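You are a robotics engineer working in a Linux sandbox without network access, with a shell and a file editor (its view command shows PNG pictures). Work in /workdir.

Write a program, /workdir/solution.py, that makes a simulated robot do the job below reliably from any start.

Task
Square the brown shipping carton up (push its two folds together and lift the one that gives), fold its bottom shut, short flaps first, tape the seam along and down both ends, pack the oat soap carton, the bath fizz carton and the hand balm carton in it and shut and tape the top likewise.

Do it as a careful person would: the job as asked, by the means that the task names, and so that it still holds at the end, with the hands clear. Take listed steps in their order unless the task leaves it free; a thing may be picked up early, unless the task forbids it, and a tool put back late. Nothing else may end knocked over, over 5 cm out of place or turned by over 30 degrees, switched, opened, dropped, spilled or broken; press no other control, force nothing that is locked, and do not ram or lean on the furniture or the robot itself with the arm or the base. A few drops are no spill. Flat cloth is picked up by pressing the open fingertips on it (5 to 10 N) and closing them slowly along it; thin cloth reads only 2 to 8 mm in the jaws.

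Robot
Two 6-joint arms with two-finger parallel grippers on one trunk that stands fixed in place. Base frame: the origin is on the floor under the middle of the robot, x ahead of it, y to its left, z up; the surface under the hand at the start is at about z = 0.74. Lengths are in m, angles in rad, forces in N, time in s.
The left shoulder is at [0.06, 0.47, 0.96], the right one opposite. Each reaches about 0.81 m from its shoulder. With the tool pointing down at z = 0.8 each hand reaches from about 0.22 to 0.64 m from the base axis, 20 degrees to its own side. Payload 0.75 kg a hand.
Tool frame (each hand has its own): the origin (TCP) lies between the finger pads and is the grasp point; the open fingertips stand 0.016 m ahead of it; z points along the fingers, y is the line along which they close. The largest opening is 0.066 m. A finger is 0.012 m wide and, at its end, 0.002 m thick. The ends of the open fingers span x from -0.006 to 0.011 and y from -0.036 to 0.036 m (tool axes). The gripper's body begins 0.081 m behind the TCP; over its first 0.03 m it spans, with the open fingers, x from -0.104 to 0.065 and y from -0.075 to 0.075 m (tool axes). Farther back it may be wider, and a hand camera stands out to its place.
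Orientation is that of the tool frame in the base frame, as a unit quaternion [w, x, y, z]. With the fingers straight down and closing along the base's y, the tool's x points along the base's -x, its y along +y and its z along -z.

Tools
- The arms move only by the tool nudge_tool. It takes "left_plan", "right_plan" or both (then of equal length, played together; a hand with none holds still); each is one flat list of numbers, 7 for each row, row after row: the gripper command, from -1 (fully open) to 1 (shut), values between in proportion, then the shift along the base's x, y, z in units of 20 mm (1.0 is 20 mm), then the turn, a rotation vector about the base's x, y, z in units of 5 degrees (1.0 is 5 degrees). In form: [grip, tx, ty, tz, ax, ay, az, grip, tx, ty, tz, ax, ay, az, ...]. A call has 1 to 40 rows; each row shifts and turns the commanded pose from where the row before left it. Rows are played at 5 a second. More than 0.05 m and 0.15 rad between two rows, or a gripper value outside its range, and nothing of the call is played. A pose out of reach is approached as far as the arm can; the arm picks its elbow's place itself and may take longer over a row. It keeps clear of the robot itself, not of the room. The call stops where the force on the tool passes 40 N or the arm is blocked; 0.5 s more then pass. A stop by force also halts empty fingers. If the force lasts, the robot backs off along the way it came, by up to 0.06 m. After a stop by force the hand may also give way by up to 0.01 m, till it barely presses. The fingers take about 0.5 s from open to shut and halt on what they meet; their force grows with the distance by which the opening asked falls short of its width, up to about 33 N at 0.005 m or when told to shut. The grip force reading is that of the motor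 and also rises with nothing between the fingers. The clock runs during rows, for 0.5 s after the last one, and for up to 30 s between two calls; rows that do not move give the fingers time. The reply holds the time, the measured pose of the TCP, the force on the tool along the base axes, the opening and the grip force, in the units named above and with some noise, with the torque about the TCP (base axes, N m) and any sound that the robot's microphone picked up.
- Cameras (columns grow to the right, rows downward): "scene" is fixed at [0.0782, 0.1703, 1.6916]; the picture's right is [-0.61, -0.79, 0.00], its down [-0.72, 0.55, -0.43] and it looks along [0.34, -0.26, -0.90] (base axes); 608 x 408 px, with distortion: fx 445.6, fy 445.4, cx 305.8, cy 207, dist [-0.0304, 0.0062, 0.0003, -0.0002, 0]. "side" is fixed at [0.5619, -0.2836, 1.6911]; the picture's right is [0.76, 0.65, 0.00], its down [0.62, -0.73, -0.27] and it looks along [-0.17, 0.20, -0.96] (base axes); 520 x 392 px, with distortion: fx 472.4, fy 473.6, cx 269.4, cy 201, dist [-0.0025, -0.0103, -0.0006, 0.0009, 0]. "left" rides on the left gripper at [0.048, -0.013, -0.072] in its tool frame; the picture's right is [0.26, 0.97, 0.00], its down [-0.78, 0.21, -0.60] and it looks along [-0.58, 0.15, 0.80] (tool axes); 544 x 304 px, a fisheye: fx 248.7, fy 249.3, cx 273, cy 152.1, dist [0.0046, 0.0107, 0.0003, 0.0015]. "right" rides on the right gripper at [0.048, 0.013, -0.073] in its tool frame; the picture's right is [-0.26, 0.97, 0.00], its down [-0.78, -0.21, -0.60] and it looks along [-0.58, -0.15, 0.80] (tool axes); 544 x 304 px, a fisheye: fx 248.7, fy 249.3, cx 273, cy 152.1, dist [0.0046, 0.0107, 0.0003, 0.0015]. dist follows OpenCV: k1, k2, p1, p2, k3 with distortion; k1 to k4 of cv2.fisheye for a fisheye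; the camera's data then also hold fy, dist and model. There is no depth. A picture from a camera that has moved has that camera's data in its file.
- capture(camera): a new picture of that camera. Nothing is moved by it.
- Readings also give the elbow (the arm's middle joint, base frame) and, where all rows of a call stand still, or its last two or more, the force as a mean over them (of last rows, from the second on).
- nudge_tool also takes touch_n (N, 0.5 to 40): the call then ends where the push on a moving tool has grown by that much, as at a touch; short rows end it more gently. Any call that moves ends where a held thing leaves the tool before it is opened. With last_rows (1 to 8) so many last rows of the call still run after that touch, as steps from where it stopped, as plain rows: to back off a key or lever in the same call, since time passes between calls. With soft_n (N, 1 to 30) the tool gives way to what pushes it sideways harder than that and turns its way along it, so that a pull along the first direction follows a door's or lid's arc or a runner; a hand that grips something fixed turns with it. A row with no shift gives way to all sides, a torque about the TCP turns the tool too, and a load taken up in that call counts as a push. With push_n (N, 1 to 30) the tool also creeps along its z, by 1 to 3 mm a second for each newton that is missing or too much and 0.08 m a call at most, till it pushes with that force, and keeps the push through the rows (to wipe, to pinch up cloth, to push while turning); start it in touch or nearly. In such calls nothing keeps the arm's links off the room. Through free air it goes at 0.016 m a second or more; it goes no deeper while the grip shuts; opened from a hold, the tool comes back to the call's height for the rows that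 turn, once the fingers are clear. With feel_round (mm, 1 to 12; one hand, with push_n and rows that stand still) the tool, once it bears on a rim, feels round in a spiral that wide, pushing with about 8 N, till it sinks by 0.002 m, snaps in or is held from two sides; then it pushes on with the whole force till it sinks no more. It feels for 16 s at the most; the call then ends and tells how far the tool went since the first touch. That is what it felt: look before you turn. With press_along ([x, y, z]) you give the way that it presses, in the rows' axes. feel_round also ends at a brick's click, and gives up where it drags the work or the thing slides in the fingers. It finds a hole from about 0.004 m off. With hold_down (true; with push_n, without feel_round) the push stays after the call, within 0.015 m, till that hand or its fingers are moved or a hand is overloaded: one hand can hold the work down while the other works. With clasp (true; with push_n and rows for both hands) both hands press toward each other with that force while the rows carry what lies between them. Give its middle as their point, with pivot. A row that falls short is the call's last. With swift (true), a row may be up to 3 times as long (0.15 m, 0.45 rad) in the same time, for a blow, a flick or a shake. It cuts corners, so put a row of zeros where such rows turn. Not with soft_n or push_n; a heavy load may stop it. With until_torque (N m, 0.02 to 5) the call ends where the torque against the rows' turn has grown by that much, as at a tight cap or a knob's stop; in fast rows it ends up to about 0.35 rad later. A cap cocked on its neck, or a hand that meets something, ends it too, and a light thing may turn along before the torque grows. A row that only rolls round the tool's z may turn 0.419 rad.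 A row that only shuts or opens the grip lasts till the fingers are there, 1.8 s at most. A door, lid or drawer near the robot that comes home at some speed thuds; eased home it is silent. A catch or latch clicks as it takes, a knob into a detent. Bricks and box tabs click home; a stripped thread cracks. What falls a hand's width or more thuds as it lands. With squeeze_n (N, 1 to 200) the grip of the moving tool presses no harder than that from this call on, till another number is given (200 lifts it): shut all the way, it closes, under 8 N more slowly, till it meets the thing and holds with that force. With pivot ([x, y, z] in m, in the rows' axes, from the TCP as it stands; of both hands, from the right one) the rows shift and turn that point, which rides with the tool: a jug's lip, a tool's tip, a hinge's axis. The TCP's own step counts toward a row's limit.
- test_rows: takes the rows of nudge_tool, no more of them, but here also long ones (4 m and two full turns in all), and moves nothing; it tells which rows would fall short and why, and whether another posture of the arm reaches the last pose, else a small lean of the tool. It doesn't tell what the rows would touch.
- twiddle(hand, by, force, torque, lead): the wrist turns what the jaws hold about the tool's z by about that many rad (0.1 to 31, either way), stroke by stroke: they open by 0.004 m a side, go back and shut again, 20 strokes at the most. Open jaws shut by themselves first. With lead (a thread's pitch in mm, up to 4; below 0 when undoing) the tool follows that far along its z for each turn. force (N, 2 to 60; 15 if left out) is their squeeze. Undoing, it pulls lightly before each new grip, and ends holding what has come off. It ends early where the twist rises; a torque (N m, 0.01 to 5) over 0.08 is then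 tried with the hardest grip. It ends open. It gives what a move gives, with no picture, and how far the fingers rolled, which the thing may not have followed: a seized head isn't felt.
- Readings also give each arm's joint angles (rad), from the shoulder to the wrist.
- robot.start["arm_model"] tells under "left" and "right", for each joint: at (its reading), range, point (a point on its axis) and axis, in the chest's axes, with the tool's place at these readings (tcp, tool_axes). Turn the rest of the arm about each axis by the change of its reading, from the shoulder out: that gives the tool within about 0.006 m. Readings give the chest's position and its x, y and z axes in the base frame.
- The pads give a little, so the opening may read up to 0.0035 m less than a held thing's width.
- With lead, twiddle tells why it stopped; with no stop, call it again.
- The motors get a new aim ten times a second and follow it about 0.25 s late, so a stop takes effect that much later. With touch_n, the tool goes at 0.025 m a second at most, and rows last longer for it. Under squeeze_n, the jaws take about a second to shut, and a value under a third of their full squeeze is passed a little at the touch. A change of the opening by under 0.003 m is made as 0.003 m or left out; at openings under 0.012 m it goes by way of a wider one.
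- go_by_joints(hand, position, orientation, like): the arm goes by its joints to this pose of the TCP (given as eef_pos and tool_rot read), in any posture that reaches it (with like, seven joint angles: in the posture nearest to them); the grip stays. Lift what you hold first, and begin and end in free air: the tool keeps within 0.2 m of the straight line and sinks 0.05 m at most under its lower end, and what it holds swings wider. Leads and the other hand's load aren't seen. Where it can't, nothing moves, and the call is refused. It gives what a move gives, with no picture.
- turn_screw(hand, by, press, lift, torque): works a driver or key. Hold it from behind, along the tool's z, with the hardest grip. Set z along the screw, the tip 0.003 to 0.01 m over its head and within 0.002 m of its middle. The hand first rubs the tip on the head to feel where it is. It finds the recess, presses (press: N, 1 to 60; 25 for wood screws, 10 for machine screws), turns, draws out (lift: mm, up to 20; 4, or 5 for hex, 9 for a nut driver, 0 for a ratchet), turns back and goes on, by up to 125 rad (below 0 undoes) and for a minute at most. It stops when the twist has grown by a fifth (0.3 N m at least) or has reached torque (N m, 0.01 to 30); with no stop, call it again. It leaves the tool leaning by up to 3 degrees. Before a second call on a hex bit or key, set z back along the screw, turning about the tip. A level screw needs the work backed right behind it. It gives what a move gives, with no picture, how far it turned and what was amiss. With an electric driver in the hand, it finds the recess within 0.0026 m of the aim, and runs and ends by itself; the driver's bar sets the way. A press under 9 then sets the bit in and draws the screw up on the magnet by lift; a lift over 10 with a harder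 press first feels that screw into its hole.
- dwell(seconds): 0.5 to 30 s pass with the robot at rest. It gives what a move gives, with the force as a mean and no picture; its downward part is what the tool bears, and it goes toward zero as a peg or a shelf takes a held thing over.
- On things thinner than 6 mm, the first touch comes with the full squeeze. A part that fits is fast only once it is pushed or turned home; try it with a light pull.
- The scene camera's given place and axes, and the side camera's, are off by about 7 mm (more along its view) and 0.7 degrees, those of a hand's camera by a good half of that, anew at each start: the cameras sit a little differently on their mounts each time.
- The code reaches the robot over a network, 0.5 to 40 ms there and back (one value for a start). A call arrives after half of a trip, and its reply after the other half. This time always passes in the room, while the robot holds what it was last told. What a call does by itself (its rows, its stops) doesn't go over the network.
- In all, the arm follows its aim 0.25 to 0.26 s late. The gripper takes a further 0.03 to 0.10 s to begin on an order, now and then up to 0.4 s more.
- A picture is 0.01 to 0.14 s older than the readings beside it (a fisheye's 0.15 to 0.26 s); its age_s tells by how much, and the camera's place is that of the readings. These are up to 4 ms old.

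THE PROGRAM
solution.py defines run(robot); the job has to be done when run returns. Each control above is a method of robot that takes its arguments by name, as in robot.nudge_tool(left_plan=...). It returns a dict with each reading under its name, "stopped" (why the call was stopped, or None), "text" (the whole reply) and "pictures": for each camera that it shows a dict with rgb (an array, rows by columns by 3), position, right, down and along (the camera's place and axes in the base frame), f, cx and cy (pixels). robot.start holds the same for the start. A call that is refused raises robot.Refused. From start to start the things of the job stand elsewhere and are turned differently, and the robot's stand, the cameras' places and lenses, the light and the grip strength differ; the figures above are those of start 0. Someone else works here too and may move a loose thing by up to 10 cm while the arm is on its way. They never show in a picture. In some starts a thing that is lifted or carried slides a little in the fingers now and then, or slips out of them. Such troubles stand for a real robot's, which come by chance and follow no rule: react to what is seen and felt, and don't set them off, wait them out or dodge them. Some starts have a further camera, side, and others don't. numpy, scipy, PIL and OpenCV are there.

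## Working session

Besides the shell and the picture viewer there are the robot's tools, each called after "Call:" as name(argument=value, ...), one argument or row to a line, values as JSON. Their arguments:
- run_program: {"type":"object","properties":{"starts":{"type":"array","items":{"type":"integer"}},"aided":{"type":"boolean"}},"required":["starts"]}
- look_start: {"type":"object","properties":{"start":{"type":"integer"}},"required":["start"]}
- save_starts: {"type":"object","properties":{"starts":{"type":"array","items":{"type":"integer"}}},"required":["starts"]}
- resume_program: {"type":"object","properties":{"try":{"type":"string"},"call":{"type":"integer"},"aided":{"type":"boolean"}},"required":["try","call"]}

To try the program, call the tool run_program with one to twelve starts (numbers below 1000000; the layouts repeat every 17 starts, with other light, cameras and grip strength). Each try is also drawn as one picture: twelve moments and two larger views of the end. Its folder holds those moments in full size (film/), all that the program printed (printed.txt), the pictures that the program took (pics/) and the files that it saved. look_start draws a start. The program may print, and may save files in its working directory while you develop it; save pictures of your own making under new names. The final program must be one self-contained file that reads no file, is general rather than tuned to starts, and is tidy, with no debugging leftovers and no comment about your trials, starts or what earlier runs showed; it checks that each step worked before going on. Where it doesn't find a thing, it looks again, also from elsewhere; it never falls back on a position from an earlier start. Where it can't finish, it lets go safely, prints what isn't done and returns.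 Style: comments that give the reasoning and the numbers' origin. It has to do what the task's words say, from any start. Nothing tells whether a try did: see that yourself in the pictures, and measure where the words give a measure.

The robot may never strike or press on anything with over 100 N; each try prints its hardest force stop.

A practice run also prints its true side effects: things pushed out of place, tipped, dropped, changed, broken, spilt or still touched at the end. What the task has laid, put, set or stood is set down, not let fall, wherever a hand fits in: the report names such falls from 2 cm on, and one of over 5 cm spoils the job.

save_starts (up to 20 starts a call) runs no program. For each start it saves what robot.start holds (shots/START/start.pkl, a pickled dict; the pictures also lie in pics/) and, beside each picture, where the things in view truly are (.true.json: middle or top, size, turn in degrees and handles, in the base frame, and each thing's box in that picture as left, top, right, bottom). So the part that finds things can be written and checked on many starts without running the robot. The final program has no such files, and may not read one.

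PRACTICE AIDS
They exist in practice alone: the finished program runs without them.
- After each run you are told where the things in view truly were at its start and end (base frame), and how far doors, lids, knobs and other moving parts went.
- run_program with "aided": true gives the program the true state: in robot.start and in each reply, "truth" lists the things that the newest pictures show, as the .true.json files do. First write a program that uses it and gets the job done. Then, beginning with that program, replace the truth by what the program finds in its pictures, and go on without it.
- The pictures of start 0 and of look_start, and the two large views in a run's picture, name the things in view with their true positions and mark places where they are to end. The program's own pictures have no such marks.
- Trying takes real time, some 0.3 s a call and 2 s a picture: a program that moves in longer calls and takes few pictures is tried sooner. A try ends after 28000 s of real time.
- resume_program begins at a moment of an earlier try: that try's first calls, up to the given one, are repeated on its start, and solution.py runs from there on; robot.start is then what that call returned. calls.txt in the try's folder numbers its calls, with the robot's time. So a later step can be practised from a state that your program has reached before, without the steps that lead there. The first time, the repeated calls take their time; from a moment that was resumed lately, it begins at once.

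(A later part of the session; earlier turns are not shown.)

```bash
cd /workdir && ls && ls runs | tail -15 && grep -h "true-est" runs/110_start*/log.txt | head -60
```

```text
build.py
dev
fm
lg
mont.py
pics
runs
sf
shots
solution.py
src
st
start0
t0.py
t1.py
v
vv
107_start177
108_start174
109_start174
110_start178
110_start179
110_start180
110_start181
110_start182
110_start183
110_start184
110_start185
110_start186
110_start187
110_start188
110_start189
   grip [49.4 4.4 1.5 -1.5] true-est centre [7 3 0] roller [8 1 -3] carton [5 4] 0.6
   grip [50.2 4.2 1.4 -1.3] true-est centre [3 -2 -3] roller [4 0 -3] carton [5 4] 0.6
   grip [48.7 3.8 1.4 0.4] true-est centre [4 1 -1] roller [6 -0 -5] carton [4 4] 0.4
   grip [49.2 3.3 1.3 0.1] true-est centre [2 -3 -3] roller [2 -1 -2] carton [4 4] 0.4
   grip [47.7 2.9 0.7 2.2] true-est centre [7 0 -2] roller [6 0 -3] carton [4 5] 0.3
   grip [47.8 3.1 0.9 2.4] true-est centre [4 -3 -4] roller [3 -2 -4] carton [4 5] 0.3
   grip [47.7 1.6 0.8 2.4] true-est centre [17 1 -2] roller [16 1 -4] carton [11 5] 0.6
   grip [48.5 3.0 0.8 1.3] true-est centre [-0 4 0] roller [-1 5 0] carton [0 6] 0.5
   grip [47.8 3.2 0.7 2.4] true-est centre [3 -2 -2] roller [4 -2 -4] carton [0 5] 0.1
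   grip [46.7 2.7 0.9 1.3] true-est centre [2 -6 -5] roller [1 -3 -6] carton [1 4] 0.1
   grip [48.0 2.9 0.7 2.7] true-est centre [4 -1 -2] roller [5 -2 -5] carton [1 5] 0.3
   grip [46.8 2.4 0.9 2.0] true-est centre [1 -4 -5] roller [-1 -0 -6] carton [1 5] 0.3
   grip [47.2 4.2 1.8 0.2] true-est centre [11 8 -1] roller [7 8 -5] carton [3 -3] 0.7
   grip [48.3 4.3 2.1 1.2] true-est centre [5 -0 -5] roller [6 1 -5] carton [4 -4] 0.7
   grip [48.3 5.0 1.8 0.7] true-est centre [9 5 -1] roller [8 4 -3] carton [5 -3] 0.1
   grip [48.3 4.9 2.0 0.4] true-est centre [5 -1 -5] roller [5 4 -6] carton [5 -3] 0.1
   grip [48.2 2.9 1.8 1.4] true-est centre [7 2 -1] roller [6 2 -2] carton [0 -3] 0.8
   grip [47.2 2.1 1.8 -0.2] true-est centre [2 -4 -2] roller [2 2 -2] carton [0 -3] 0.8
   grip [48.0 4.3 1.8 1.4] true-est centre [5 1 0] roller [5 0 -1] carton [0 -1] 0.3
   grip [47.1 3.4 1.8 0.2] true-est centre [2 -5 -2] roller [1 -0 -4] carton [0 -1] 0.3
   grip [47.8 1.9 1.4 2.4] true-est centre [4 -1 1] roller [3 -2 -2] carton [4 1] 0.1
   grip [47.6 1.6 1.4 1.8] true-est centre [3 -4 -3] roller [2 -2 -4] carton [4 1] 0.1
   grip [48.7 1.9 1.5 1.2] true-est centre [6 2 0] roller [6 2 -3] carton [3 3] 0.4
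   grip [47.9 1.1 1.4 -0.2] true-est centre [4 -4 -2] roller [3 -0 -2] carton [4 2] 0.4
   grip [53.4 4.7 1.8 -3.9] true-est centre [9 1 -1] roller [7 1 -3] carton [3 -9] -0.1
   grip [48.0 3.0 2.0 2.0] true-est centre [-4 14 -98] roller [-10 13 -99] carton [3 -9] -0.1
   grip [52.6 4.2 1.9 -3.0] true-est centre [10 5 -1] roller [8 4 -4] carton [3 -8] 0.5
   grip [48.0 3.0 2.0 2.0] true-est centre [-9 10 -111] roller [-21 9 -112] carton [3 -8] 0.5
   grip [52.2 5.7 1.7 -1.6] true-est centre [6 -1 -1] roller [5 -3 -2] carton [3 -9] -0.6
   grip [52.1 5.8 2.0 -1.4] true-est centre [3 1 -2] roller [3 5 -2] carton [3 -9] -0.6
   grip [52.6 3.3 1.6 -2.5] true-est centre [5 -1 -1] roller [5 -4 -3] carton [4 -8] -0.8
   grip [52.3 3.3 1.8 -2.4] true-est centre [2 -0 -2] roller [1 2 -4] carton [4 -8] -0.8
   grip [48.3 4.1 1.6 2.0] true-est centre [6 0 -2] roller [6 -1 -4] carton [5 -2] -0.7
   grip [47.7 3.0 1.6 0.4] true-est centre [6 -4 -4] roller [6 -1 -4] carton [5 -2] -0.7
   grip [48.4 4.6 1.6 1.8] true-est centre [3 0 -2] roller [4 0 -5] carton [4 -2] -0.9
   grip [47.8 3.9 1.6 0.5] true-est centre [3 -4 -4] roller [3 -1 -4] carton [4 -2] -0.9
   grip [48.3 3.8 1.6 2.5] true-est centre [4 1 -2] roller [4 1 -4] carton [4 -2] -0.7
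   grip [48.1 2.5 0.7 1.0] true-est centre [7 -0 -1] roller [6 -0 -4] carton [1 -2] -0.2
   grip [47.9 2.3 0.7 0.8] true-est centre [4 -4 -5] roller [3 -2 -4] carton [1 -2] -0.2
   grip [47.6 3.5 0.8 2.0] true-est centre [10 2 -1] roller [9 3 -4] carton [2 -3] 0.2
   grip [47.6 3.3 0.8 1.9] true-est centre [4 -2 -5] roller [2 0 -5] carton [2 -3] 0.2
   grip [47.0 3.5 0.7 1.8] true-est centre [4 6 0] roller [2 6 -2] carton [2 -2] 0.3
   grip [47.2 4.8 0.7 3.2] true-est centre [-1 -1 -3] roller [-0 -1 -4] carton [3 5] -0.3
   grip [47.2 4.8 0.9 3.3] true-est centre [-5 -3 -5] roller [-5 -0 -6] carton [2 6] -0.3
   grip [47.2 0.6 0.7 3.2] true-est centre [1 -1 -2] roller [3 -3 -2] carton [5 6] -0.4
   grip [47.0 0.7 0.8 3.0] true-est centre [-1 -5 -4] roller [-0 -4 -6] carton [5 6] -0.4
   grip [50.0 5.6 1.4 -1.3] true-est centre [6 0 -1] roller [6 -2 -4] carton [4 2] 0.4
   grip [50.4 5.5 1.4 -1.3] true-est centre [2 -3 -4] roller [1 -2 -5] carton [4 2] 0.4
   grip [48.7 2.9 1.3 2.2] true-est centre [5 -1 -2] roller [7 -2 -3] carton [5 4] -0.1
   grip [48.4 -2.9 2.3 2.6] true-est centre [4 -3 -5] roller [0 -1 -6] carton [5 4] -0.1
   grip [48.9 4.1 1.3 1.1] true-est centre [10 3 -2] roller [9 3 -2] carton [11 7] 0.6
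   grip [49.2 4.3 1.3 0.9] true-est centre [3 -2 -5] roller [4 0 -6] carton [11 7] 0.6
   grip [47.7 4.7 1.3 2.7] true-est centre [2 5 -2] roller [3 4 -4] carton [8 7] 0.5
   grip [47.9 2.5 1.4 2.6] true-est centre [6 1 -2] roller [5 2 -4] carton [10 7] 0.2
   grip [48.1 2.6 1.4 2.7] true-est centre [3 -3 -4] roller [3 -2 -3] carton [10 7] 0.2
   grip [50.2 2.0 1.1 -1.5] true-est centre [7 4 0] roller [8 3 -1] carton [6 7] 0.4
   grip [50.2 1.8 1.1 -1.5] true-est centre [2 0 -4] roller [1 2 -3] carton [6 7] 0.4
   grip [48.0 3.0 2.0 2.0] true-est centre [-8 -12 -26] roller [-17 -27 -54] carton [5 6] -0.0
```

```bash
cd /workdir && cat src/66_taping.py
```

```text
# ======================================================================================
# The tape gun. Gripped at the front of its handle, it swings down between the pads until
# the handle meets the hand's bracket. So it stands upright under a slanting hand.
# ======================================================================================

def gun_grip(droop, along=0.0, across=0.0, deeper=0.0):
    """The gun's frame in the tool's axes, by its droop in degrees and its shift in the fingers."""
    R = Ry(-droop * DEG) @ Rx(np.pi)
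    return Frame(-R @ vec(along - 0.185, HANDLE[1] + across, -0.017 - deeper), R)


FLAT, DROOP = 3, 49  # degrees: as the gun is picked up, and at the stop
HANGING = gun_grip(DROOP)
GUN_POINTS = np.vstack([*(block.skin() for block in gun_blocks(BASE)[1:]), ROLL_RIMS[:, 0]])


def drawing_in(arm, tip):
    """From far out, the shoulder cannot lift the gun straight up. This step brings it within 0.34 m."""
    back = (arm.shoulder - tip) * (1, 1, 0)
    return unit(back) * np.clip(length(back) - 0.34, 0, 0.16)


def at_the_gun(cell, site, hanging=(DROOP,)):
    """The way in the lying gun's frame, from above down to the grip. On the last part of it the
    gun's nose rests on the table and the gun turns in the fingers."""
    def aim(tilt, droop, up=0.0):
        hand = Frame(up * Z, Ry(tilt * DEG)) @ gun_grip(droop, *hanging[1:]).inverse()
        return Aim(hand.p, hand.R)

    turning = [aim(tilt, FLAT + (hanging[0] - FLAT) * (tilt / 28) ** 1.5, 0.0001 * tilt) for tilt in (28, 21, 14, 7, 0)]
    inward = drawing_in(cell.right, site(*turning[-1].tip)) @ site.R
    return Way(cell.right, [aim(28, hanging[0], 0.06).shifted(inward), *turning], (0, 6, -6, 12, -12), touches=("tape gun",))


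def spot_gun(cell):
    near, views = cell.things["tape gun"][0].frame.p, []
    target = near
    for reach in 0.21, 0.3, 0.4, 0.5:
        for _ in range(2):
            views += cell.look(cell.right, target, 0.2 + 0.4 * reach, views)
        gun = find_gun(views, near, reach, GUN_RESTS)
        if gun:
            return cell.note_gun(on_table(*gun.p[:2], gun.yaw, GUN_HEIGHT) if gun.R[2, 2] > 0.5 else gun)
        red = patches(painted(views, "red"), near, reach + 0.1, TABLE + 0.045)
        target = red[0].mean(0) if red else near
    raise Trouble("cannot find the tape gun")


def take_gun(cell, grip, put_back):
    """Shut the fingers on the handle. Half the full squeeze lets the gun's own weight turn it into `grip`."""
    right = cell.right
    cell.trim(right)
    cell.grip(right, 0, squeeze_n=16)
    if not 0.015 < right.gap < 0.028:
        raise Trouble("the fingers missed the tape gun's handle")
    del cell.things["tape gun"]
    right.cargo, right.held, right.put_back = "tape gun", grip.world(GUN_POINTS), put_back


def hold_gun(cell):
    """See how the gun sits in the hand, and from now on aim with its roller."""
    right, view = cell.right, View(cell, cell.right)
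    shape, images = np.vstack([GUN_SHAPE, ROLL_RIMS]), tones([view])
    # First as it usually settles; then as if it had slid along the pads or partly out of them.
    guesses = [(48 + 450 * out, along, 0.002, 0.002 - out) for out in (0, 0.007, 0.013) for along in (0.003, -0.006, 0.012)]
    numbers, found, _ = max((fit(lambda *n: (view.hand @ gun_grip(*n)).world(shape), guess, (2, 0.005, 0.001, 0.004), images, (12, 8, 5, 3))
                             for guess in guesses), key=lambda result: result[1])
    cell.hanging = numbers if found > 0.33 else guesses[0]
    grip = gun_grip(*cell.hanging)
    right.contact, right.load, right.held = grip.p, (grip(*GUN_MIDDLE), GUN_WEIGHT), grip.world(GUN_POINTS)
    if found <= 0.33 or abs(numbers[0] - DROOP) > 10 or length(numbers[1:]) > 0.018:
        raise Trouble("the tape gun does not sit well in the hand")
    return grip


def fetch_gun(cell):
    right = cell.right
    spot_gun(cell)
    way = at_the_gun(cell, cell.gun)
    grasp = way.aims[-1].but(gap=0.05)
    stance = Stance(cell, cell.gun, replace(way, aims=[grasp.shifted(0.09 * Z), *way.aims[::-1]]))
    still_there(View(cell, right), cell.gun, GUN_SHAPE, "tape gun")
    stance.move({right: grasp.shifted(0.04 * Z)}, rest=2)
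    cell.trim(right)
    stance.move({right: grasp}, step=0.005, rest=2, touch_n=A_TOUCH)
    take_gun(cell, HANGING, partial(return_gun, cell))
    cell.home, cell.hanging = cell.home or cell.gun, (DROOP,)
    stance.move({right: way.aims[::-1]}, step=0.008, rest=5)
    cell.grip(right, 0, squeeze_n=200)
    hold_gun(cell)


def leave_gun(cell, site):
    """Let go of the gun, which is some 10 mm over the table. It may have slid in the fingers,
    so the way down ends at the touch."""
    right = cell.right
    with suppress(Trouble):
        cell.move({right: right.aim.shifted(-0.014 * Z)}, step=0.0015, touch_n=A_TOUCH)
    right.forget_held()
    cell.note_gun(site)
    cell.grip(right, 0.05)
    cell.move({right: right.aim.shifted(0.09 * Z)}, step=0.012)
    spot_gun(cell)


def return_gun(cell):
    """Lay the gun down where it belongs, and see that it lies there."""
    right, way = cell.right, at_the_gun(cell, cell.home, cell.hanging)
    _, style, bend = cell.judge(way, cell.home)
    aims = [aim.within(cell.home, *style) for aim in way.aims]
    cell.travel({cell.left: parked(cell.left), right: (aims[0], bend)})
    cell.trim(right, tries=1)
    cell.move({right: aims[1:3]}, step=0.008, rest=0)
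    right.contact, right.load = np.zeros(3), NO_LOAD
    cell.move({right: [*aims[3:-1], aims[-1].shifted(0.01 * Z)]}, step=0.006, rest=2)
    leave_gun(cell, cell.home)
    # Half of the 5 cm and 30 degrees that count as out of place, since the gun is used twice.
    if length(cell.gun(*GUN_MIDDLE) - cell.home(*GUN_MIDDLE)) < 0.024 and abs(wrapped(cell.gun.yaw - cell.home.yaw)) < 14 * DEG:
        cell.home = None


def tidy_gun(cell):
    fetch_gun(cell)
    return_gun(cell)


def roller_at(u, z, lean=0.0, push=(0, 0), grip=HANGING):
    """The aim that has the roller there, over the seam. The gun leans (degrees) toward -u."""
    hand = Frame(vec(u, 0, z), Ry((90 - lean) * DEG) @ Rx(90 * DEG)) @ grip.inverse()
    return Aim(hand.p, hand.R, 0.0, vec(push[0], 0, push[1]))


# On the far wall the gun leans so far that the roll clears the carton's edge, and the blade
# the tape. They meet at a lean of about 48 degrees, or 54 if the gun gives in the fingers.
LEANING = 60
STICKING = 4.8  # newtons on the roller that make the tape stick; much more from the side pries the jaws open


def taping(cell):
    stages = ((0.17, -0.03, 0), (0.145, -0.05, 0), (0.126, 0.016, 0), (0, 0.016, 0), (-0.1, 0.016, 0), (-0.1, 0.016, 25),
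              (-0.1, 0.016, LEANING), (-0.13, -0.05, LEANING), (-0.145, -0.055, 40), (-0.145, 0.03, 30))
    return Way(cell.right, [roller_at(*stage) for stage in stages], touches=("carton", "tape gun"),
               held=HANGING.world(GUN_POINTS), load=(HANGING(*GUN_MIDDLE), GUN_WEIGHT))


def stand_off(cell):
    """Have the gun upright beside the carton. Between lying and upright the hand makes half a
    turn, and the heavy gun is swung best over open table, low down and near the shoulder."""
    right, first = cell.right, taping(cell).aims[0].within(cell.carton.mouth)
    heading = -10 * DEG  # from the shoulder; any nearer to the carton, the gun's nose would graze it
    R = Rz(heading - np.arctan2(*(first.tip - right.shoulder)[1::-1])) @ first.R
    tip = right.shoulder + 0.37 * Rz(heading) @ X - R @ right.load[0]
    way = Way(right, [Aim(vec(*tip[:2], TABLE + 0.06 - (right.held @ R[2]).min()), R)], touches=(), held=right.held, load=right.load)
    if cell.judge(way, BASE)[0] > 0.5:
        Stance(cell, BASE, way)


def run_tape(cell):
    """Roll the tape up one end wall, along the seam and down the other end wall, and cut it.

    It sticks only where the roller has pressed it, and is then heard to rip off the roll.
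    The left hand weighs the carton down against the roller's force.
    """
    left, right = cell.arms
    stance = Stance(cell, cell.carton.mouth, taping(cell))
    stance.styles[left] = 0, 0
    grip, wall, top = hold_gun(cell), END + ROLLER, CARD / 2 + ROLLER
    pressed = wall - 0.011  # where the roller reads when it presses, as the gun gives in the fingers
    # Under load the gun can only swing away from its stop, toward -v. More than 15 mm beside
    # the seam the tape tears off, so each further strip is aimed a little differently.
    aside = (0.004, 0.011, 0.004, 0.016, -0.003)[cell.strips[cell.carton.posture] % 5] * Y
    cell.strips[cell.carton.posture] += 1

    def lead(arm, aims, onward=(), bearing=None, step=0.005):
        # A lag is made up for in the `onward` directions alone: tape does not wind back, and a
        # slack loop gets under the blade. Until it is cut, the tape ties the gun to the carton.
        # So the stroke goes on after a hitch, and the pictures tell afterwards how it came out.
        try:
            stance.move({arm: aims}, step=step, turn=(2.5 if arm is right else 5) * DEG, rest=2)
            for direction in onward:
                if arm.miss[:3] @ stance.site.R @ direction > 0.003:
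                    cell.trim(arm, tries=1, only=stance.site.R @ direction)
            if bearing is not None:
                cell.bear(arm, stance.site.R @ bearing, tries=2 if bearing is Z else 1)
        except Trouble as trouble:
            if right.held is None:
                raise
            print(f"While taping: {trouble}")
            return False
        return True

    def roll_to(*stages, **options):
        return lead(right, [roller_at(*stage, grip=grip).shifted(aside) for stage in stages], **options)

    def up_the_wall(force):
        roll_to((wall, -0.052), (pressed, -0.048, 0, (-force, 0)), bearing=X)
        roll_to((pressed, -0.04, 0, (-force, 2)), (pressed, -0.003, 0, (0.3 - force, 2)), onward=[Z])

    stance.move({right: roller_at(wall + 0.02, -0.052, grip=grip).shifted(aside), left: ASTRIDE.but(push=-20 * Z)}, step=0.005, rest=2)
    cell.trim(right)
    cell.sounds, unloaded = "", right.bias
    up_the_wall(STICKING)
    if "rip" not in cell.sounds:  # the tape's end did not stick: once more from below, and harder
        right.bias = unloaded
        roll_to((wall + 0.015, -0.003), (wall + 0.015, -0.052))
        up_the_wall(STICKING + 1.2)
    # A roller that presses on a corner jumps off it to either side, so corners are taken lightly.
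    # If it still slips back down the wall, it comes down farther in.
    for inset in 0.02, 0.035, 0.05:
        roll_to((wall, top + 0.004, 0, (-2, 2)), onward=[Z])
        right.bias = np.r_[unloaded[:2], right.bias[2:]]  # what the wall took must not carry it too far in
        roll_to((END - inset, top + 0.004, 0, (-1, 0)), onward=[-X, X])
        lead(left, ASTRIDE.but(push=-13 * Z))
        if roll_to((END - inset, top, 0, (-1, -8)), bearing=Z):
            break
    roll_to((0.045, top, 0, (-2, -8)), onward=[-X], bearing=Z)
    if "rip" not in cell.sounds:
        raise Trouble("the tape was not heard to unwind")

    # These 60 mm of tape keep the flaps down, so the left hand can let the gun pass. It has to be
    # back before the roller nears the far end, where the tape's pull would tip the carton.
    lead(left, [ASTRIDE, ASTRIDE.shifted(0.04 * Z)], step=0.01)
    left.bias = np.zeros(6)
    lead(left, ASIDE, step=0.015)
    roll_to((-0.047, top, 0, (-2, -8)), onward=[-X], bearing=Z)
    lead(left, [PINNING.shifted(0.01 * Z), PINNING, PINNING.but(push=-12 * Z)], bearing=Z, step=0.008)
    roll_to((-0.086, top, 0, (-2, -8)), *((-0.088, top, lean, (0, -7)) for lean in np.linspace(10, LEANING, 6)), bearing=Z)
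    roll_to((0.009 - END, top, LEANING, (-1, -7)), onward=[-X])
    z = np.clip(stance.site.local(right.frame(*grip.p))[2], -0.02, top - 0.003)  # lower if it has jumped off
    roll_to((-wall - 0.002, z, LEANING, (-1, 0)), onward=[-X])
    lead(left, PINNING.but(push=-20 * Z))
    z = min(z, -0.002)
    roll_to((-wall - 0.002, z, LEANING, (0, -1)), onward=[-Z])
    firmly = STICKING + 0.8  # on this wall the tape is taut, so there is no going back for a harder try
    roll_to((-pressed, z, LEANING, (firmly, -1)), bearing=X, step=0.002)
    roll_to((-pressed, -0.041, LEANING, (firmly, -2)), onward=[-Z])

    # Raising the handle brings the blade down on the taut tape. Any lower on the wall, the
    # roll would meet the carton's edge first; in case it still does, the second try is higher.
    cell.sounds = ""
    for z, lean in itertools.product((-0.043, -0.031), range(53, 28, -3)):
        roll_to((-pressed, z, lean, (3.5, -2)))
        cut = cell.sounds.rfind("snap") > cell.sounds.rfind("rip")  # after the cut, no more comes off the roll
        if cut:
            break
    roll_to((-wall, z, lean), (-0.145, -0.055, min(lean, 43)), (-0.145, 0.06, 30), step=0.012)
    lead(left, [PINNING, PINNING.shifted(0.05 * Z)], step=0.01)
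    if not cut:
        raise Trouble("the tape was not heard to be cut")


def tape_holds(cell):
    """Whether stuck tape covers the seam and goes down both end walls."""
    mouth, views = cell.carton.mouth, []
    for cone in 0.35, 0.6, 0.6:  # glare can bleach it from one side
        for arm in cell.arms:
            views += cell.look(arm, mouth(arm.side * 0.07, 0, 0), 0.25, views, mouth.R @ vec(arm.side, 0, 1.1), cone)
        if tape_seen(views, mouth).all():
            return True
    print("The tape does not cover the seam and both ends.")
    return False
```

```bash
cd /workdir && for s in 183 185 189; do echo "== $s"; cat runs/110_start$s/printed.txt | cut -c1-200 | tail -25; done; ls runs/110_start189 | head -50
```

```text
== 183
[#391 t544] Trouble while closing its bottom: the tape gun does not sit well in the hand
[#488 t701] Trouble while closing its bottom: the tape gun does not sit well in the hand
[#1328 t1996] The carton is packed and taped shut.
calls 1328 t 1996 wall 1907
== 185
[#805 t1191] Trouble while closing its top: the hands have no room there
[#944 t1453] Trouble while closing its top: the tape gun slipped out of the right hand
[#1070 t1628] The carton is packed and taped shut.
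calls 1070 t 1628 wall 1667
== 189
[#631 t970] Trouble while packing the oat soap carton: the oat soap carton slipped out of the left hand
[#846 t1250] Trouble while packing the hand balm carton: the hand balm carton slipped out of the right hand
[#969 t1422] Trouble while closing its top: the hands have no room there
[#1065 t1560] Trouble while closing its top: the tape gun does not sit well in the hand
stopped at 1066
calls 1066 t 1560 wall 1567
calls.txt
film
film.png
log.txt
mark_1044.pk
mark_1066.pk
mark_174.pk
mark_303.pk
mark_332.pk
mark_384.pk
mark_417.pk
mark_439.pk
mark_477.pk
mark_510.pk
mark_518.pk
mark_589.pk
mark_632.pk
mark_647.pk
mark_676.pk
mark_69.pk
mark_719.pk
mark_723.pk
mark_750.pk
mark_791.pk
mark_795.pk
mark_827.pk
mark_847.pk
mark_860.pk
mark_901.pk
mark_905.pk
mark_969.pk
mark_970.pk
mark_984.pk
pics
printed.txt
s0069.png
s0174.png
s0303.png
s0332.png
s0510.png
s0518.png
s0589.png
s0632.png
s0647.png
s0676.png
s0719.png
s0723.png
s0750.png
s0791.png
s0795.png
```

```bash
cd /workdir && cat src/80_job.py; cat dev/hooks.py
```

```text
# ======================================================================================
# The job
# ======================================================================================

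def close(cell):
    """Fold and tape the upper end; or, if its flaps stay down by themselves, inspect the tape."""
    if cell.carton.flaps.min() > LEVEL and tape_holds(cell):
        return cell.sealed.append(cell.carton.posture)
    bring(cell, closing_needs(cell))
    if cell.carton.flaps[:2].min() < LEVEL and cell.carton.flaps[2:].max() < 15 * DEG:
        tuck(cell)
    fold(cell)
    fetch_gun(cell)
    stand_off(cell)
    run_tape(cell)
    stand_off(cell)
    return_gun(cell)
    locate(cell, cell.carton.but(taped=True))


def steps_left(cell):
    """What is still to do, judged by what was last seen: pairs of a description and a step."""
    carton = cell.carton
    early = carton is None or carton.posture in ("flat", "lying")
    steps = (("finding the things", take_stock, carton is None),
             ("getting the fallen tape gun back", rescue_gun, gun_astray(cell)),
             ("squaring the carton up", square, early and (not carton or carton.posture == "flat" or abs(carton.skew) > 8 * DEG)),
             ("standing it on its top", roll, early),
             ("closing its bottom", close, "bottom up" not in cell.sealed),
             ("turning it over", roll, early or carton.posture != "upright"),
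             *((f"packing the {name}", partial(pack, name=name), name not in cell.packed) for name in GOODS),
             ("closing its top", close, "upright" not in cell.sealed),
             ("putting the tape gun back", tidy_gun, cell.home is not None))
    return [(what, step) for what, step, due in steps if due]


def back_off(cell):
    """Take all force off, draw both hands back and up, and put back what they hold."""
    ways = {}
    for arm in cell.arms:
        arm.bias = np.zeros(6)
        pinching = arm.held is None and arm.gap > arm.aim.gap + 0.003
        here = Aim(arm.tip, arm.frame.R, min(WIDEST, arm.gap + 0.015) if pinching else arm.aim.gap)
        out = np.zeros(3)
        if cell.carton:
            # A hand at a wall's outside leaves it sideways first; any other goes straight up.
            point = cell.carton.frame.local(arm.frame(*arm.contact))
            out = cell.carton.frame.R @ (np.sign(point) * (np.abs(point) > (HALF_LENGTH - 0.004, HALF_WIDTH - 0.004, np.inf)))
        ways[arm] = [here, here.shifted(0.02 * out + 0.005 * Z),
                     here.shifted(0.02 * out + np.clip(TABLE + 0.24 - arm.frame(*arm.contact)[2], 0.005, 0.2) * Z)]
    cell.move(ways, step=0.01)
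    for arm in cell.arms:
        if arm.put_back:
            arm.put_back()


def possible_states(cell):
    """What the carton may look like after a step that went wrong."""
    carton, frame, skew = cell.carton, cell.carton.frame, cell.carton.skew
    if carton.posture in ("flat", "lying"):
        return [carton, Carton(frame), Carton(frame, "bottom up", skew=skew),
                *(Carton(frame, "lying", skew=angle * DEG) for angle in (5, 20, 35, 50, 65))]
    if cell.sealed and carton.posture != "upright":
        return shut_postures(frame)
    flaps = (0, 0, 0, 0), (60, 60, 0, 0), (90, 90, 0, 0), (90, 90, 25, 25), (90, 90, 53, 53)  # let go, long flaps rise to 53
    states = [carton, *(Carton(frame, carton.posture, DEG * vec(*angles), skew) for angles in flaps)]
    return states + shut_states(cell) if cell.strips[carton.posture] else states


def recover(cell):
    back_off(cell)
    if cell.carton:
        locate(cell, *possible_states(cell))
    if cell.home:
        spot_gun(cell)


def attempt(what, step, cell):
    """Whether a step went through. A fit to pictures that show too little ends in a ValueError."""
    try:
        step(cell)
    except (Trouble, ValueError) as trouble:
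        print(f"Trouble while {what}: {trouble}")
        return False
    return True


def run(robot):
    cell, rounds, in_order = Cell(robot), Counter(), True
    # After trouble, the next round goes to finding out how things stand.
    while steps_left(cell) and max(rounds.values(), default=0) < 14:
        what, step = steps_left(cell)[0]
        rounds[what] += 1
        in_order = attempt(what, step if in_order else recover, cell)
    for _ in range(3):
        in_order = in_order or attempt("letting go", back_off, cell)
        in_order = in_order and attempt("clearing the hands", lambda cell: cell.park(*cell.arms), cell)
        if in_order:
            break
    undone = [what for what, _ in steps_left(cell)]
    print("Not done: " + "; ".join(undone) if undone else "The carton is packed and taped shut.")
"""dev only: logging, saved views, marks"""
import prog,pickle,time,os,traceback,sys
from prog import *
np.set_printoptions(precision=4,suppress=True,linewidth=200)
S=dict(n=0,truth={},fresh=set(),t=0,views=0)
LOG=open('log.txt','a')
def log(*a): print(*a,file=LOG); LOG.flush()
def f(v,n=0): return '['+' '.join(f'{a:.{n}f}' for a in np.atleast_1d(v))+']'
def state(a): return f"{a.name[0]}{f(a.tip,3)} e{f(-a.miss[:3]*1e3)}{f(turn_of(a.frame.R@a.aim.R.T)/DEG)} F{f(a.force)} w{a.gap*1e3:.0f}"
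def who():
    fr=sys._getframe(2)
    while fr.f_code.co_name in('move','_split','call','travel','follow','roll_to','trim','grip','park','__init__','<lambda>','<genexpr>','<listcomp>') and fr.f_back: fr=fr.f_back
    return f'{fr.f_code.co_name}:{fr.f_lineno}'
def carton():
    o=[]
    for k,t in sorted(S['truth'].items()):
        if k not in S['fresh']: continue
        if k=='C': o.append(f"C{t['centre']} y{t['yaw']:.0f} t{t['tilt']:.0f}")
        elif not k.startswith('C') and ('gun' in k or S.get('goods')) and 'board' not in k: o.append(f"{k[:4]}{t['centre']} y{t.get('yaw',0):.0f} t{t.get('tilt',0):.0f}")
        elif k.startswith('C ') and 'now' in t: o.append(k.split()[1][:1]+k.split()[2][0].upper()+f"{t['now']:.0f}")
    return ' '.join(o)
_call=Rig.call
def call(s,control,**k):
    w=who()
    try: r=_call(s,control,**k)
    except Trouble as e: log('REFUSED',w,e); raise
    S['n']+=1; S['t']=r.get('time',S['t']); S['fresh']=set()
    for t in r.get('truth') or []: n=t['name'].replace('brown shipping carton','C').strip(); S['truth'][n]=t; S['fresh'].add(n)
    arms=[a for a in s.arms if a.name+'_plan' in k or k.get('hand')==a.name]
    extra=[l for l in r['text'].split('\n') if not l.startswith(('left_','right_','chest','time','left joints','right joints','stop'))] if control!='capture' else [carton()]
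    log(f"#{S['n']} {control[:2]} {w} t{S['t']:.0f}",' | '.join(state(a) for a in arms),r.get('stopped') or '',*extra)
    if control=='nudge_tool' and S.get('watch') and any(w.startswith(x) for x in S['watch']):
        p=_call(s,'capture',camera='scene'); S['n']+=1; cv2.imwrite(f"s{S['n']:04d}.png",p['pictures']['scene']['rgb'][...,::-1]); S['fresh']=set()
        for t in p.get('truth') or []: n=t['name'].replace('brown shipping carton','C').strip(); S['truth'][n]=t; S['fresh'].add(n)
        T=truth_site(S['truth'],s.carton.posture); M=s.carton.mouth; R=s.right; g=S['truth'].get('red tape gun')
        log(f"      {S['n']} C",f(s.carton.frame.local(T.p)[:2]*1e3),f"{wrapped(T.yaw-M.yaw,np.pi)/DEG:.0f} t{S['truth']['C']['tilt']:.0f}",*[x for x in carton().split() if x[:2] in ('lW','bT','fT','lT','rT')],'R',f(M.local(R.frame(*R.contact))*1e3),f(R.force@M.R),'L',f(M.local(s.left.tip)*1e3),f(s.left.force@M.R),
            *(['gun err',f((g['centre']-(R.frame@gun_grip(*s.hanging))(-.1448,.0503,0))@M.R*1e3),f((g['handles'][0]-(R.frame@gun_grip(*s.hanging))(-.238,.033,0))@M.R*1e3)] if R.held is not None and g else []))
    return r
Rig.call=call
Rig.__getstate__=lambda s:{k:v for k,v in s.__dict__.items() if k!='robot'}
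_init=View.__init__
def init(s,rig,arm,*a,**k):
    _init(s,rig,arm,*a,**k); s.truth={n:S['truth'][n] for n in S['fresh']}; s.n=S['n']; s.lag=(arm.q-arm.wanted,arm.slack.copy()); s.miss=arm.tip-arm.aim.tip
    pickle.dump(s,open(f"v{S['n']:04d}_{arm.name}.pkl",'wb'))
View.__init__=init
def peek(rig,cam='scene'):
    r=rig.call('capture',camera=cam); cv2.imwrite(f"s{S['n']:04d}.png",r['pictures'][cam]['rgb'][...,::-1])
def mark(name,obj): log(f"MARK {name} call {S['n']}"); pickle.dump((obj,{k:v for k,v in S.items() if k in('n','truth','fresh','t')}),open(f'mark_{name}.pk','wb'))
def unmark(path):
    obj,s=pickle.load(open(path,'rb')); S.update(s); return obj
import glob,contextlib
def resume(robot,run,name):
    """the mark of that run whose joint readings match robot.start"""
    best=None
    for p in glob.glob(f'/workdir/runs/{run}*/mark_{name}.pk'):
        c,s=pickle.load(open(p,'rb'))
        d=sum(np.abs(np.delete(robot.start[a.name+'_joint angles'],2)-a.angles).sum() for a in c.arms)
        if best is None or d<best[0]: best=(d,c,s,p)
    d,c,s,p=best; S.update(s); c.robot=robot; log('resume',p,round(d,4)); assert d<.05
    c.things['platform']=Rig(robot).things['platform']
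    return modern(c)
def modern(c):
    if hasattr(c,'arms') and not hasattr(c,'strips'): c.strips=Counter()
    for a in getattr(c,'arms',()):
        a.load=a.load or NO_LOAD; a.accepted=a.aim,a.wanted,a.ordered,a.slack
    return c
@contextlib.contextmanager
def guard(cell):
    try: yield
    except Trouble as e: log('TROUBLE',e); print('TROUBLE',e)
_fc=prog.find_carton
def truth_site(T,posture):
    t=T.get('C')
    if not t: return None
    F=on_table(*t['centre'][:2],t['yaw']*DEG)
    return F if posture in('flat','lying') else F@Frame((.077 if posture=='bottom up' else -.077)*Y,np.eye(3))
def find_carton(views,expected,*a,**k):
    t=time.time(); r=_fc(views,expected,*a,**k); c=r[0]; T=truth_site(S['truth'],c.posture)
    log(f"   find {c.posture} n{len(views)} {a} found {r[1]:.2f} at {f(c.frame.p[:2]*1e3)} {c.frame.yaw/DEG:.1f} off {f(expected.frame.local(c.frame.p)[:2]*1e3)} {wrapped(c.frame.yaw-expected.frame.yaw)/DEG:.1f}",f"truth {f(T.local(c.frame.p)[:2]*1e3)} {wrapped(c.frame.yaw-T.yaw,np.pi)/DEG:.1f}" if T else '',f'h{r[2]*1e3:.1f} skew {c.skew/DEG:.1f} flaps {f(c.flaps/DEG)} {time.time()-t:.1f}s'); return r
prog.find_carton=find_carton
_fit=prog.fit_carton
def fit_carton(views,guess,spread):
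    r=_fit(views,guess,spread); c=r[0]
    if spread<.005:
        T=truth_site(S['truth'],c.posture)
        log(f"   confirm {c.posture} found {r[1]:.2f} off {f(guess.frame.local(c.frame.p)[:2]*1e3,1)} {wrapped(c.frame.yaw-guess.frame.yaw)/DEG:.1f}",f"truth {f(T.local(c.frame.p)[:2]*1e3)} {wrapped(c.frame.yaw-T.yaw,np.pi)/DEG:.1f}" if T else '')
    return r
prog.fit_carton=fit_carton
_hg=prog.hold_gun
def hold_gun(cell):
    try: return _hg(cell)
    finally:
        g=S['truth'].get('red tape gun') if 'red tape gun' in S['fresh'] else None; x=''
        try:
            if g and cell.carton.posture in('bottom up','upright'):
                T=truth_site(S['truth'],cell.carton.posture); E=cell.carton.frame; G=cell.right.frame@gun_grip(*cell.hanging)
                if abs(wrapped(T.yaw-E.yaw))>1.5: T=T@Frame(np.zeros(3),Rz(np.pi))
                a=T.local(vec(*g['centre']))-E.local(G(-.1448,.0503,0)); b=T.local(vec(*g['handles'][0]))-E.local(G(-.238,.033,0))
                x=f"true-est centre {f(a*1e3)} roller {f((a+1.55*(a-b))*1e3)} carton {f(T.local(E.p)[:2]*1e3)} {wrapped(E.yaw-T.yaw)/DEG:.1f}"
        except Exception as e: x=repr(e)
        log('   grip',f(np.r_[cell.hanging[0],np.array(cell.hanging[1:])*1e3],1),x)
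prog.hold_gun=hold_gun

_st=prog.still_there
def still_there(view,frame,shape,name):
    try: r=_st(view,frame,shape,name)
    except Trouble:
        n,fd,_=fit(lambda *n:(frame@Frame(vec(*n[:3]),Rz(n[3]))).world(shape),np.zeros(4),(.003,.003,.001,DEG),tones([view]),(12,8,5,3)); log('   NOT there',name,f(n*1e3,1),round(fd,2)); raise
    t=S['truth'].get(name); log('   there',name[:4],f(frame.local(r.p)*1e3,1),f"{wrapped(r.yaw-frame.yaw)/DEG:.1f}",*(['truth',f((r.p-t['centre'])*1e3),f"{wrapped(r.yaw-t['yaw']*DEG,np.pi)/DEG:.1f}"] if t else [])); return r
prog.still_there=still_there
T0=time.time()
def _print(*a): log('PRINT',*a); print(f"[#{S['n']} t{S['t']:.0f}]",*a)
def attempt(what,step,cell):
    name=getattr(step,'__name__','pack'); log('STEP',what,name,f'wall {time.time()-T0:.0f}s')
    if S.get('stop') and S['stop'](what,name,cell): mark('stop',cell); raise SystemExit
    try: step(cell); ok=True
    except Trouble as e: _print(f'Trouble while {what}: {e}'); ok=False; S['troubles']=S.get('troubles',0)+1
    except Exception: log(traceback.format_exc()); print(traceback.format_exc()[-400:]); mark('bug',cell); raise SystemExit
    peek(cell); mark(f"{S['n']}",cell)
    if S.get('troubles',0)>S.get('patience',4): raise SystemExit
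    return ok
prog.attempt=attempt
def go(robot,cell=None,first=None,**k):
    """the job, from the start or from a mark; first = a step to do before"""
    S['troubles']=0; S.update(k); prog.print=_print
    def once(r,C=prog.Cell): prog.Cell=C; return cell
    try:
        if first and not attempt('first',first,cell): attempt('first',recover,cell)
        if cell: prog.Cell=once
        prog.run(robot)
    except SystemExit: print('stopped at',S['n'])
    print(f"calls {S['n']} t {S['t']:.0f} wall {time.time()-T0:.0f}")
for _n in ('tuck','fold','fetch_gun','run_tape'):
    def _w(cell,_f=getattr(prog,_n),_n=_n): _f(cell); log('DID',_n); mark(f"{S['n']}",cell)
    setattr(prog,_n,_w)
_sm=Stance.move
def _split(s,ways,**k):
    n=max(len(listed(w)) for w in ways.values())
    if not S.get('split') or n<2 or not any(sys._getframe(i).f_code.co_name in S['split'] for i in (2,3)): return _sm(s,ways,**k)
    for i in range(n): _sm(s,{a:listed(w)[i] for a,w in ways.items()},**{**k,'rest':k.get('rest',1) if i==n-1 else 0})
Stance.move=_split
```

```bash
cd /workdir && tail -28 runs/110_start189/log.txt | cut -c1-230; echo ======; grep -n -B14 -A3 "does not sit well" runs/110_start183/log.txt | cut -c1-230 | head -45
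```

```text
DID fold
MARK 1044 call 1044
#1045 go go_by_joints:575 t1531 r[0.351 -0.489 0.909] e[-0 0 0][0 -0 0] F[-2 0 -0] w66 
#1046 nu init:43 t1532 r[0.351 -0.489 0.909] e[-0 0 0][0 0 0] F[-1 -0 -0] w66 
#1047 ca init:43 t1532   C[0.42, -0.105, 0.792] y-35 t90 bB90 bT90 bW92 fB90 fT90 lB90 lT90 lW88 rB90 rT90 rW88 bath[0.41, -0.172, 0.766] y-123 t7 hand[0.375, -0.165, 0.799] y-125 t15 oat [0.368, -0.132, 0.762] y56 t6
#1048 go go_by_joints:575 t1534 r[0.333 -0.579 0.944] e[1 -0 0][-0 -0 -0] F[0 0 -1] w66 
#1049 nu init:43 t1536 r[0.334 -0.579 0.944] e[1 -0 0][-0 -0 -0] F[2 0 -2] w66 
#1050 ca init:43 t1536   C[0.42, -0.105, 0.792] y-35 t90 bB90 bT90 bW92 fB90 fT90 lB90 lT90 lW88 rB90 rT90 rW88 bath[0.41, -0.172, 0.766] y-123 t7 hand[0.375, -0.165, 0.799] y-125 t15 oat [0.368, -0.132, 0.762] y56 t6
#1051 nu fetch_gun:1957 t1537 r[0.334 -0.579 0.946] e[2 -0 1][-0 -0 0] F[0 -0 -1] w50 
#1052 go go_by_joints:575 t1539 r[0.321 -0.608 0.889] e[0 -1 1][0 -0 0] F[1 1 1] w50 
#1053 go go_by_joints:575 t1541 r[0.302 -0.642 0.841] e[0 -1 0][-0 0 0] F[0 -1 2] w50 
#1054 nu init:43 t1542 r[0.302 -0.642 0.841] e[0 -1 0][-0 0 0] F[-0 -0 2] w50 
#1055 ca init:43 t1542   C[0.42, -0.105, 0.792] y-35 t90 bB90 bT90 bW92 fB90 fT90 lB90 lT90 lW88 rB90 rT90 bath[0.41, -0.172, 0.766] y-123 t7 hand[0.375, -0.165, 0.799] y-124 t15 oat [0.368, -0.132, 0.762] y56 t6 red [0.335, -0.62
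   there tape [-0.4 -0.0 -0.3] -0.2
#1056 nu fetch_gun:1959 t1544 r[0.301 -0.643 0.790] e[-0 -1 -1][0 0 -0] F[0 -0 1] w50 
#1057 nu fetch_gun:1960 t1545 r[0.300 -0.641 0.789] e[-1 0 -2][0 0 0] F[1 -1 -1] w50 
#1058 nu fetch_gun:1960 t1546 r[0.303 -0.641 0.793] e[1 1 2][-0 -0 -0] F[2 -0 -2] w50 
#1059 nu fetch_gun:1961 t1549 r[0.302 -0.640 0.753] e[1 2 2][-1 -0 0] F[0 0 1] w50 
#1060 nu take_gun:1928 t1550 r[0.301 -0.642 0.751] e[-1 -0 0][0 -0 0] F[-1 1 0] w50 
#1061 nu take_gun:1929 t1552 r[0.300 -0.642 0.751] e[-1 -1 -0][0 -0 -1] F[-1 0 -0] w24 
#1062 nu fetch_gun:1964 t1558 r[0.313 -0.639 0.897] e[-2 1 -3][0 0 0] F[1 -0 -6] w22 
#1063 nu fetch_gun:1965 t1559 r[0.312 -0.640 0.897] e[-3 0 -2][0 1 0] F[-0 0 -6] w22 
#1064 nu init:43 t1560 r[0.312 -0.640 0.898] e[-3 -0 -2][0 1 0] F[1 1 -7] w22 
#1065 ca init:43 t1560   C[0.42, -0.105, 0.792] y-35 t90 bB90 bT90 bW92 fB90 fT90 lB90 lT90 lW88 rB90 rT90 bath[0.41, -0.172, 0.766] y-123 t7 hand[0.375, -0.165, 0.799] y-124 t15 oat [0.368, -0.132, 0.762] y56 t6 red [0.326, -0.61
   grip [48.0 3.0 2.0 2.0] true-est centre [-8 -12 -26] roller [-17 -27 -54] carton [5 6] -0.0
PRINT Trouble while closing its top: the tape gun does not sit well in the hand
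#1066 ca peek:47 t1560   C[0.42, -0.105, 0.792] y-35 t90 bB90 bT90 bW92 fB90 fT90 lB90 lT90 lW88 rT90 rW88 bath[0.41, -0.172, 0.766] y-123 t7 hand[0.375, -0.165, 0.799] y-124 t15 oat [0.368, -0.132, 0.762] y56 t6 red [0.326, -0.61
MARK 1066 call 1066
======
417-#382 nu take_gun:1929 t523 r[0.399 -0.541 0.750] e[-1 1 -1][0 -0 -0] F[-1 0 8] w25 
418-#383 nu fetch_gun:1964 t529 r[0.402 -0.544 0.894] e[-5 -1 -6][0 1 -0] F[1 0 -5] w22 
419-#384 nu fetch_gun:1965 t530 r[0.401 -0.543 0.895] e[-5 -1 -5][0 1 -0] F[-0 1 -6] w22 
420-#385 nu init:43 t531 r[0.402 -0.543 0.895] e[-4 -1 -5][0 1 -0] F[1 -0 -6] w22 
421-#386 ca init:43 t531   C[0.312, -0.232, 0.866] y-30 t90 bB90 bT1 bW91 fB90 fT2 lB94 lT-0 lW89 rB93 rW89 bath[0.431, 0.167, 0.768] y-63 t0 hand[0.501, 0.207, 0.765] y-63 t0 oat [0.351, 0.143, 0.764] y-63 t0 red [0.447, -0.517, 
422-   grip [53.4 4.7 1.8 -3.9] true-est centre [9 1 -1] roller [7 1 -3] carton [3 -9] -0.1
423-DID fetch_gun
424-MARK 386 call 386
425-#387 nu stand_off:2031 t535 r[0.415 -0.531 0.941] e[0 0 -0][-0 0 0] F[2 -1 -5] w22 
426-#388 nu stand_off:2031 t539 r[0.425 -0.519 0.994] e[-2 1 -1][0 0 -0] F[1 -1 -6] w22 
427-#389 nu run_tape:2041 t543 r[0.528 -0.258 1.075] e[-2 2 2][0 -0 0] F[-2 0 -6] w22 
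428-#390 nu init:43 t544 r[0.529 -0.258 1.075] e[-1 2 3][0 -0 0] F[-3 -1 -6] w22 
429-#391 ca init:43 t544   C[0.312, -0.232, 0.866] y-30 t90 bB90 bT1 bW91 fB90 fT2 lB94 lT-0 lW89 rB93 rW89 bath[0.431, 0.167, 0.768] y-63 t0 hand[0.501, 0.207, 0.765] y-63 t0 oat [0.351, 0.143, 0.764] y-63 t0 red [0.54, -0.261, 0
430-   grip [48.0 3.0 2.0 2.0] true-est centre [-4 14 -98] roller [-10 13 -99] carton [3 -9] -0.1
431:PRINT Trouble while closing its bottom: the tape gun does not sit well in the hand
432-#392 ca peek:47 t544   C[0.312, -0.232, 0.866] y-30 t90 bB90 bT1 bW91 fB90 fT2 lB94 lT-0 lW89 rB93 rW89 bath[0.431, 0.167, 0.768] y-63 t0 hand[0.501, 0.207, 0.765] y-63 t0 oat [0.351, 0.143, 0.764] y-63 t0 red [0.54, -0.261, 0
433-MARK 392 call 392
434-STEP closing its bottom recover wall 594s
--
534-#479 nu take_gun:1929 t678 r[0.493 -0.541 0.750] e[-2 1 -1][0 0 0] F[1 -0 -0] w23 
535-#480 nu fetch_gun:1964 t686 r[0.406 -0.525 0.897] e[-3 -0 -3][-0 1 0] F[2 -0 -4] w22 
536-#481 nu fetch_gun:1965 t687 r[0.405 -0.525 0.897] e[-4 -0 -3][-0 1 0] F[4 -0 -4] w22 
537-#482 nu init:43 t688 r[0.405 -0.525 0.897] e[-4 -0 -3][-0 1 0] F[2 -2 -5] w22 
538-#483 ca init:43 t688   C[0.293, -0.224, 0.866] y-30 t90 bB90 bT-0 bW91 fB90 fT3 lB92 lT-0 lW89 rT0 rW89 bath[0.431, 0.167, 0.768] y-63 t0 hand[0.501, 0.207, 0.765] y-63 t0 oat [0.351, 0.143, 0.764] y-63 t0 red [0.449, -0.494, 
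539-   grip [52.6 4.2 1.9 -3.0] true-est centre [10 5 -1] roller [8 4 -4] carton [3 -8] 0.5
540-DID fetch_gun
541-MARK 483 call 483
542-#484 nu stand_off:2031 t692 r[0.418 -0.521 0.942] e[-0 0 -0][0 0 0] F[2 -1 -6] w22 
543-#485 nu stand_off:2031 t696 r[0.428 -0.520 0.995] e[-1 -1 0][-0 0 -0] F[-0 0 -7] w22 
544-#486 nu run_tape:2041 t700 r[0.512 -0.248 1.074] e[-0 3 2][0 -0 0] F[-2 -1 -5] w22  heard: thud
545-#487 nu init:43 t701 r[0.512 -0.249 1.074] e[-0 2 2][0 -0 0] F[-3 -0 -5] w22 
546-#488 ca init:43 t701   C[0.293, -0.224, 0.866] y-30 t90 bB90 bT-0 bW91 fB90 fT3 lB92 lT-0 lW89 rB92 rW89 bath[0.431, 0.167, 0.768] y-63 t0 hand[0.501, 0.207, 0.765] y-63 t0 oat [0.351, 0.143, 0.764] y-63 t0 red [0.515, -0.254,
547-   grip [48.0 3.0 2.0 2.0] true-est centre [-9 10 -111] roller [-21 9 -112] carton [3 -8] 0.5
548:PRINT Trouble while closing its bottom: the tape gun does not sit well in the hand
549-#489 ca peek:47 t701   C[0.293, -0.224, 0.866] y-30 t90 bB90 bT-0 bW91 fB90 fT3 lB92 lT-0 lW89 rB92 rW89 bath[0.431, 0.167, 0.768] y-63 t0 hand[0.501, 0.207, 0.765] y-63 t0 oat [0.351, 0.143, 0.764] y-63 t0 red [0.515, -0.254,
550-MARK 489 call 489
551-STEP closing its bottom recover wall 763s
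```

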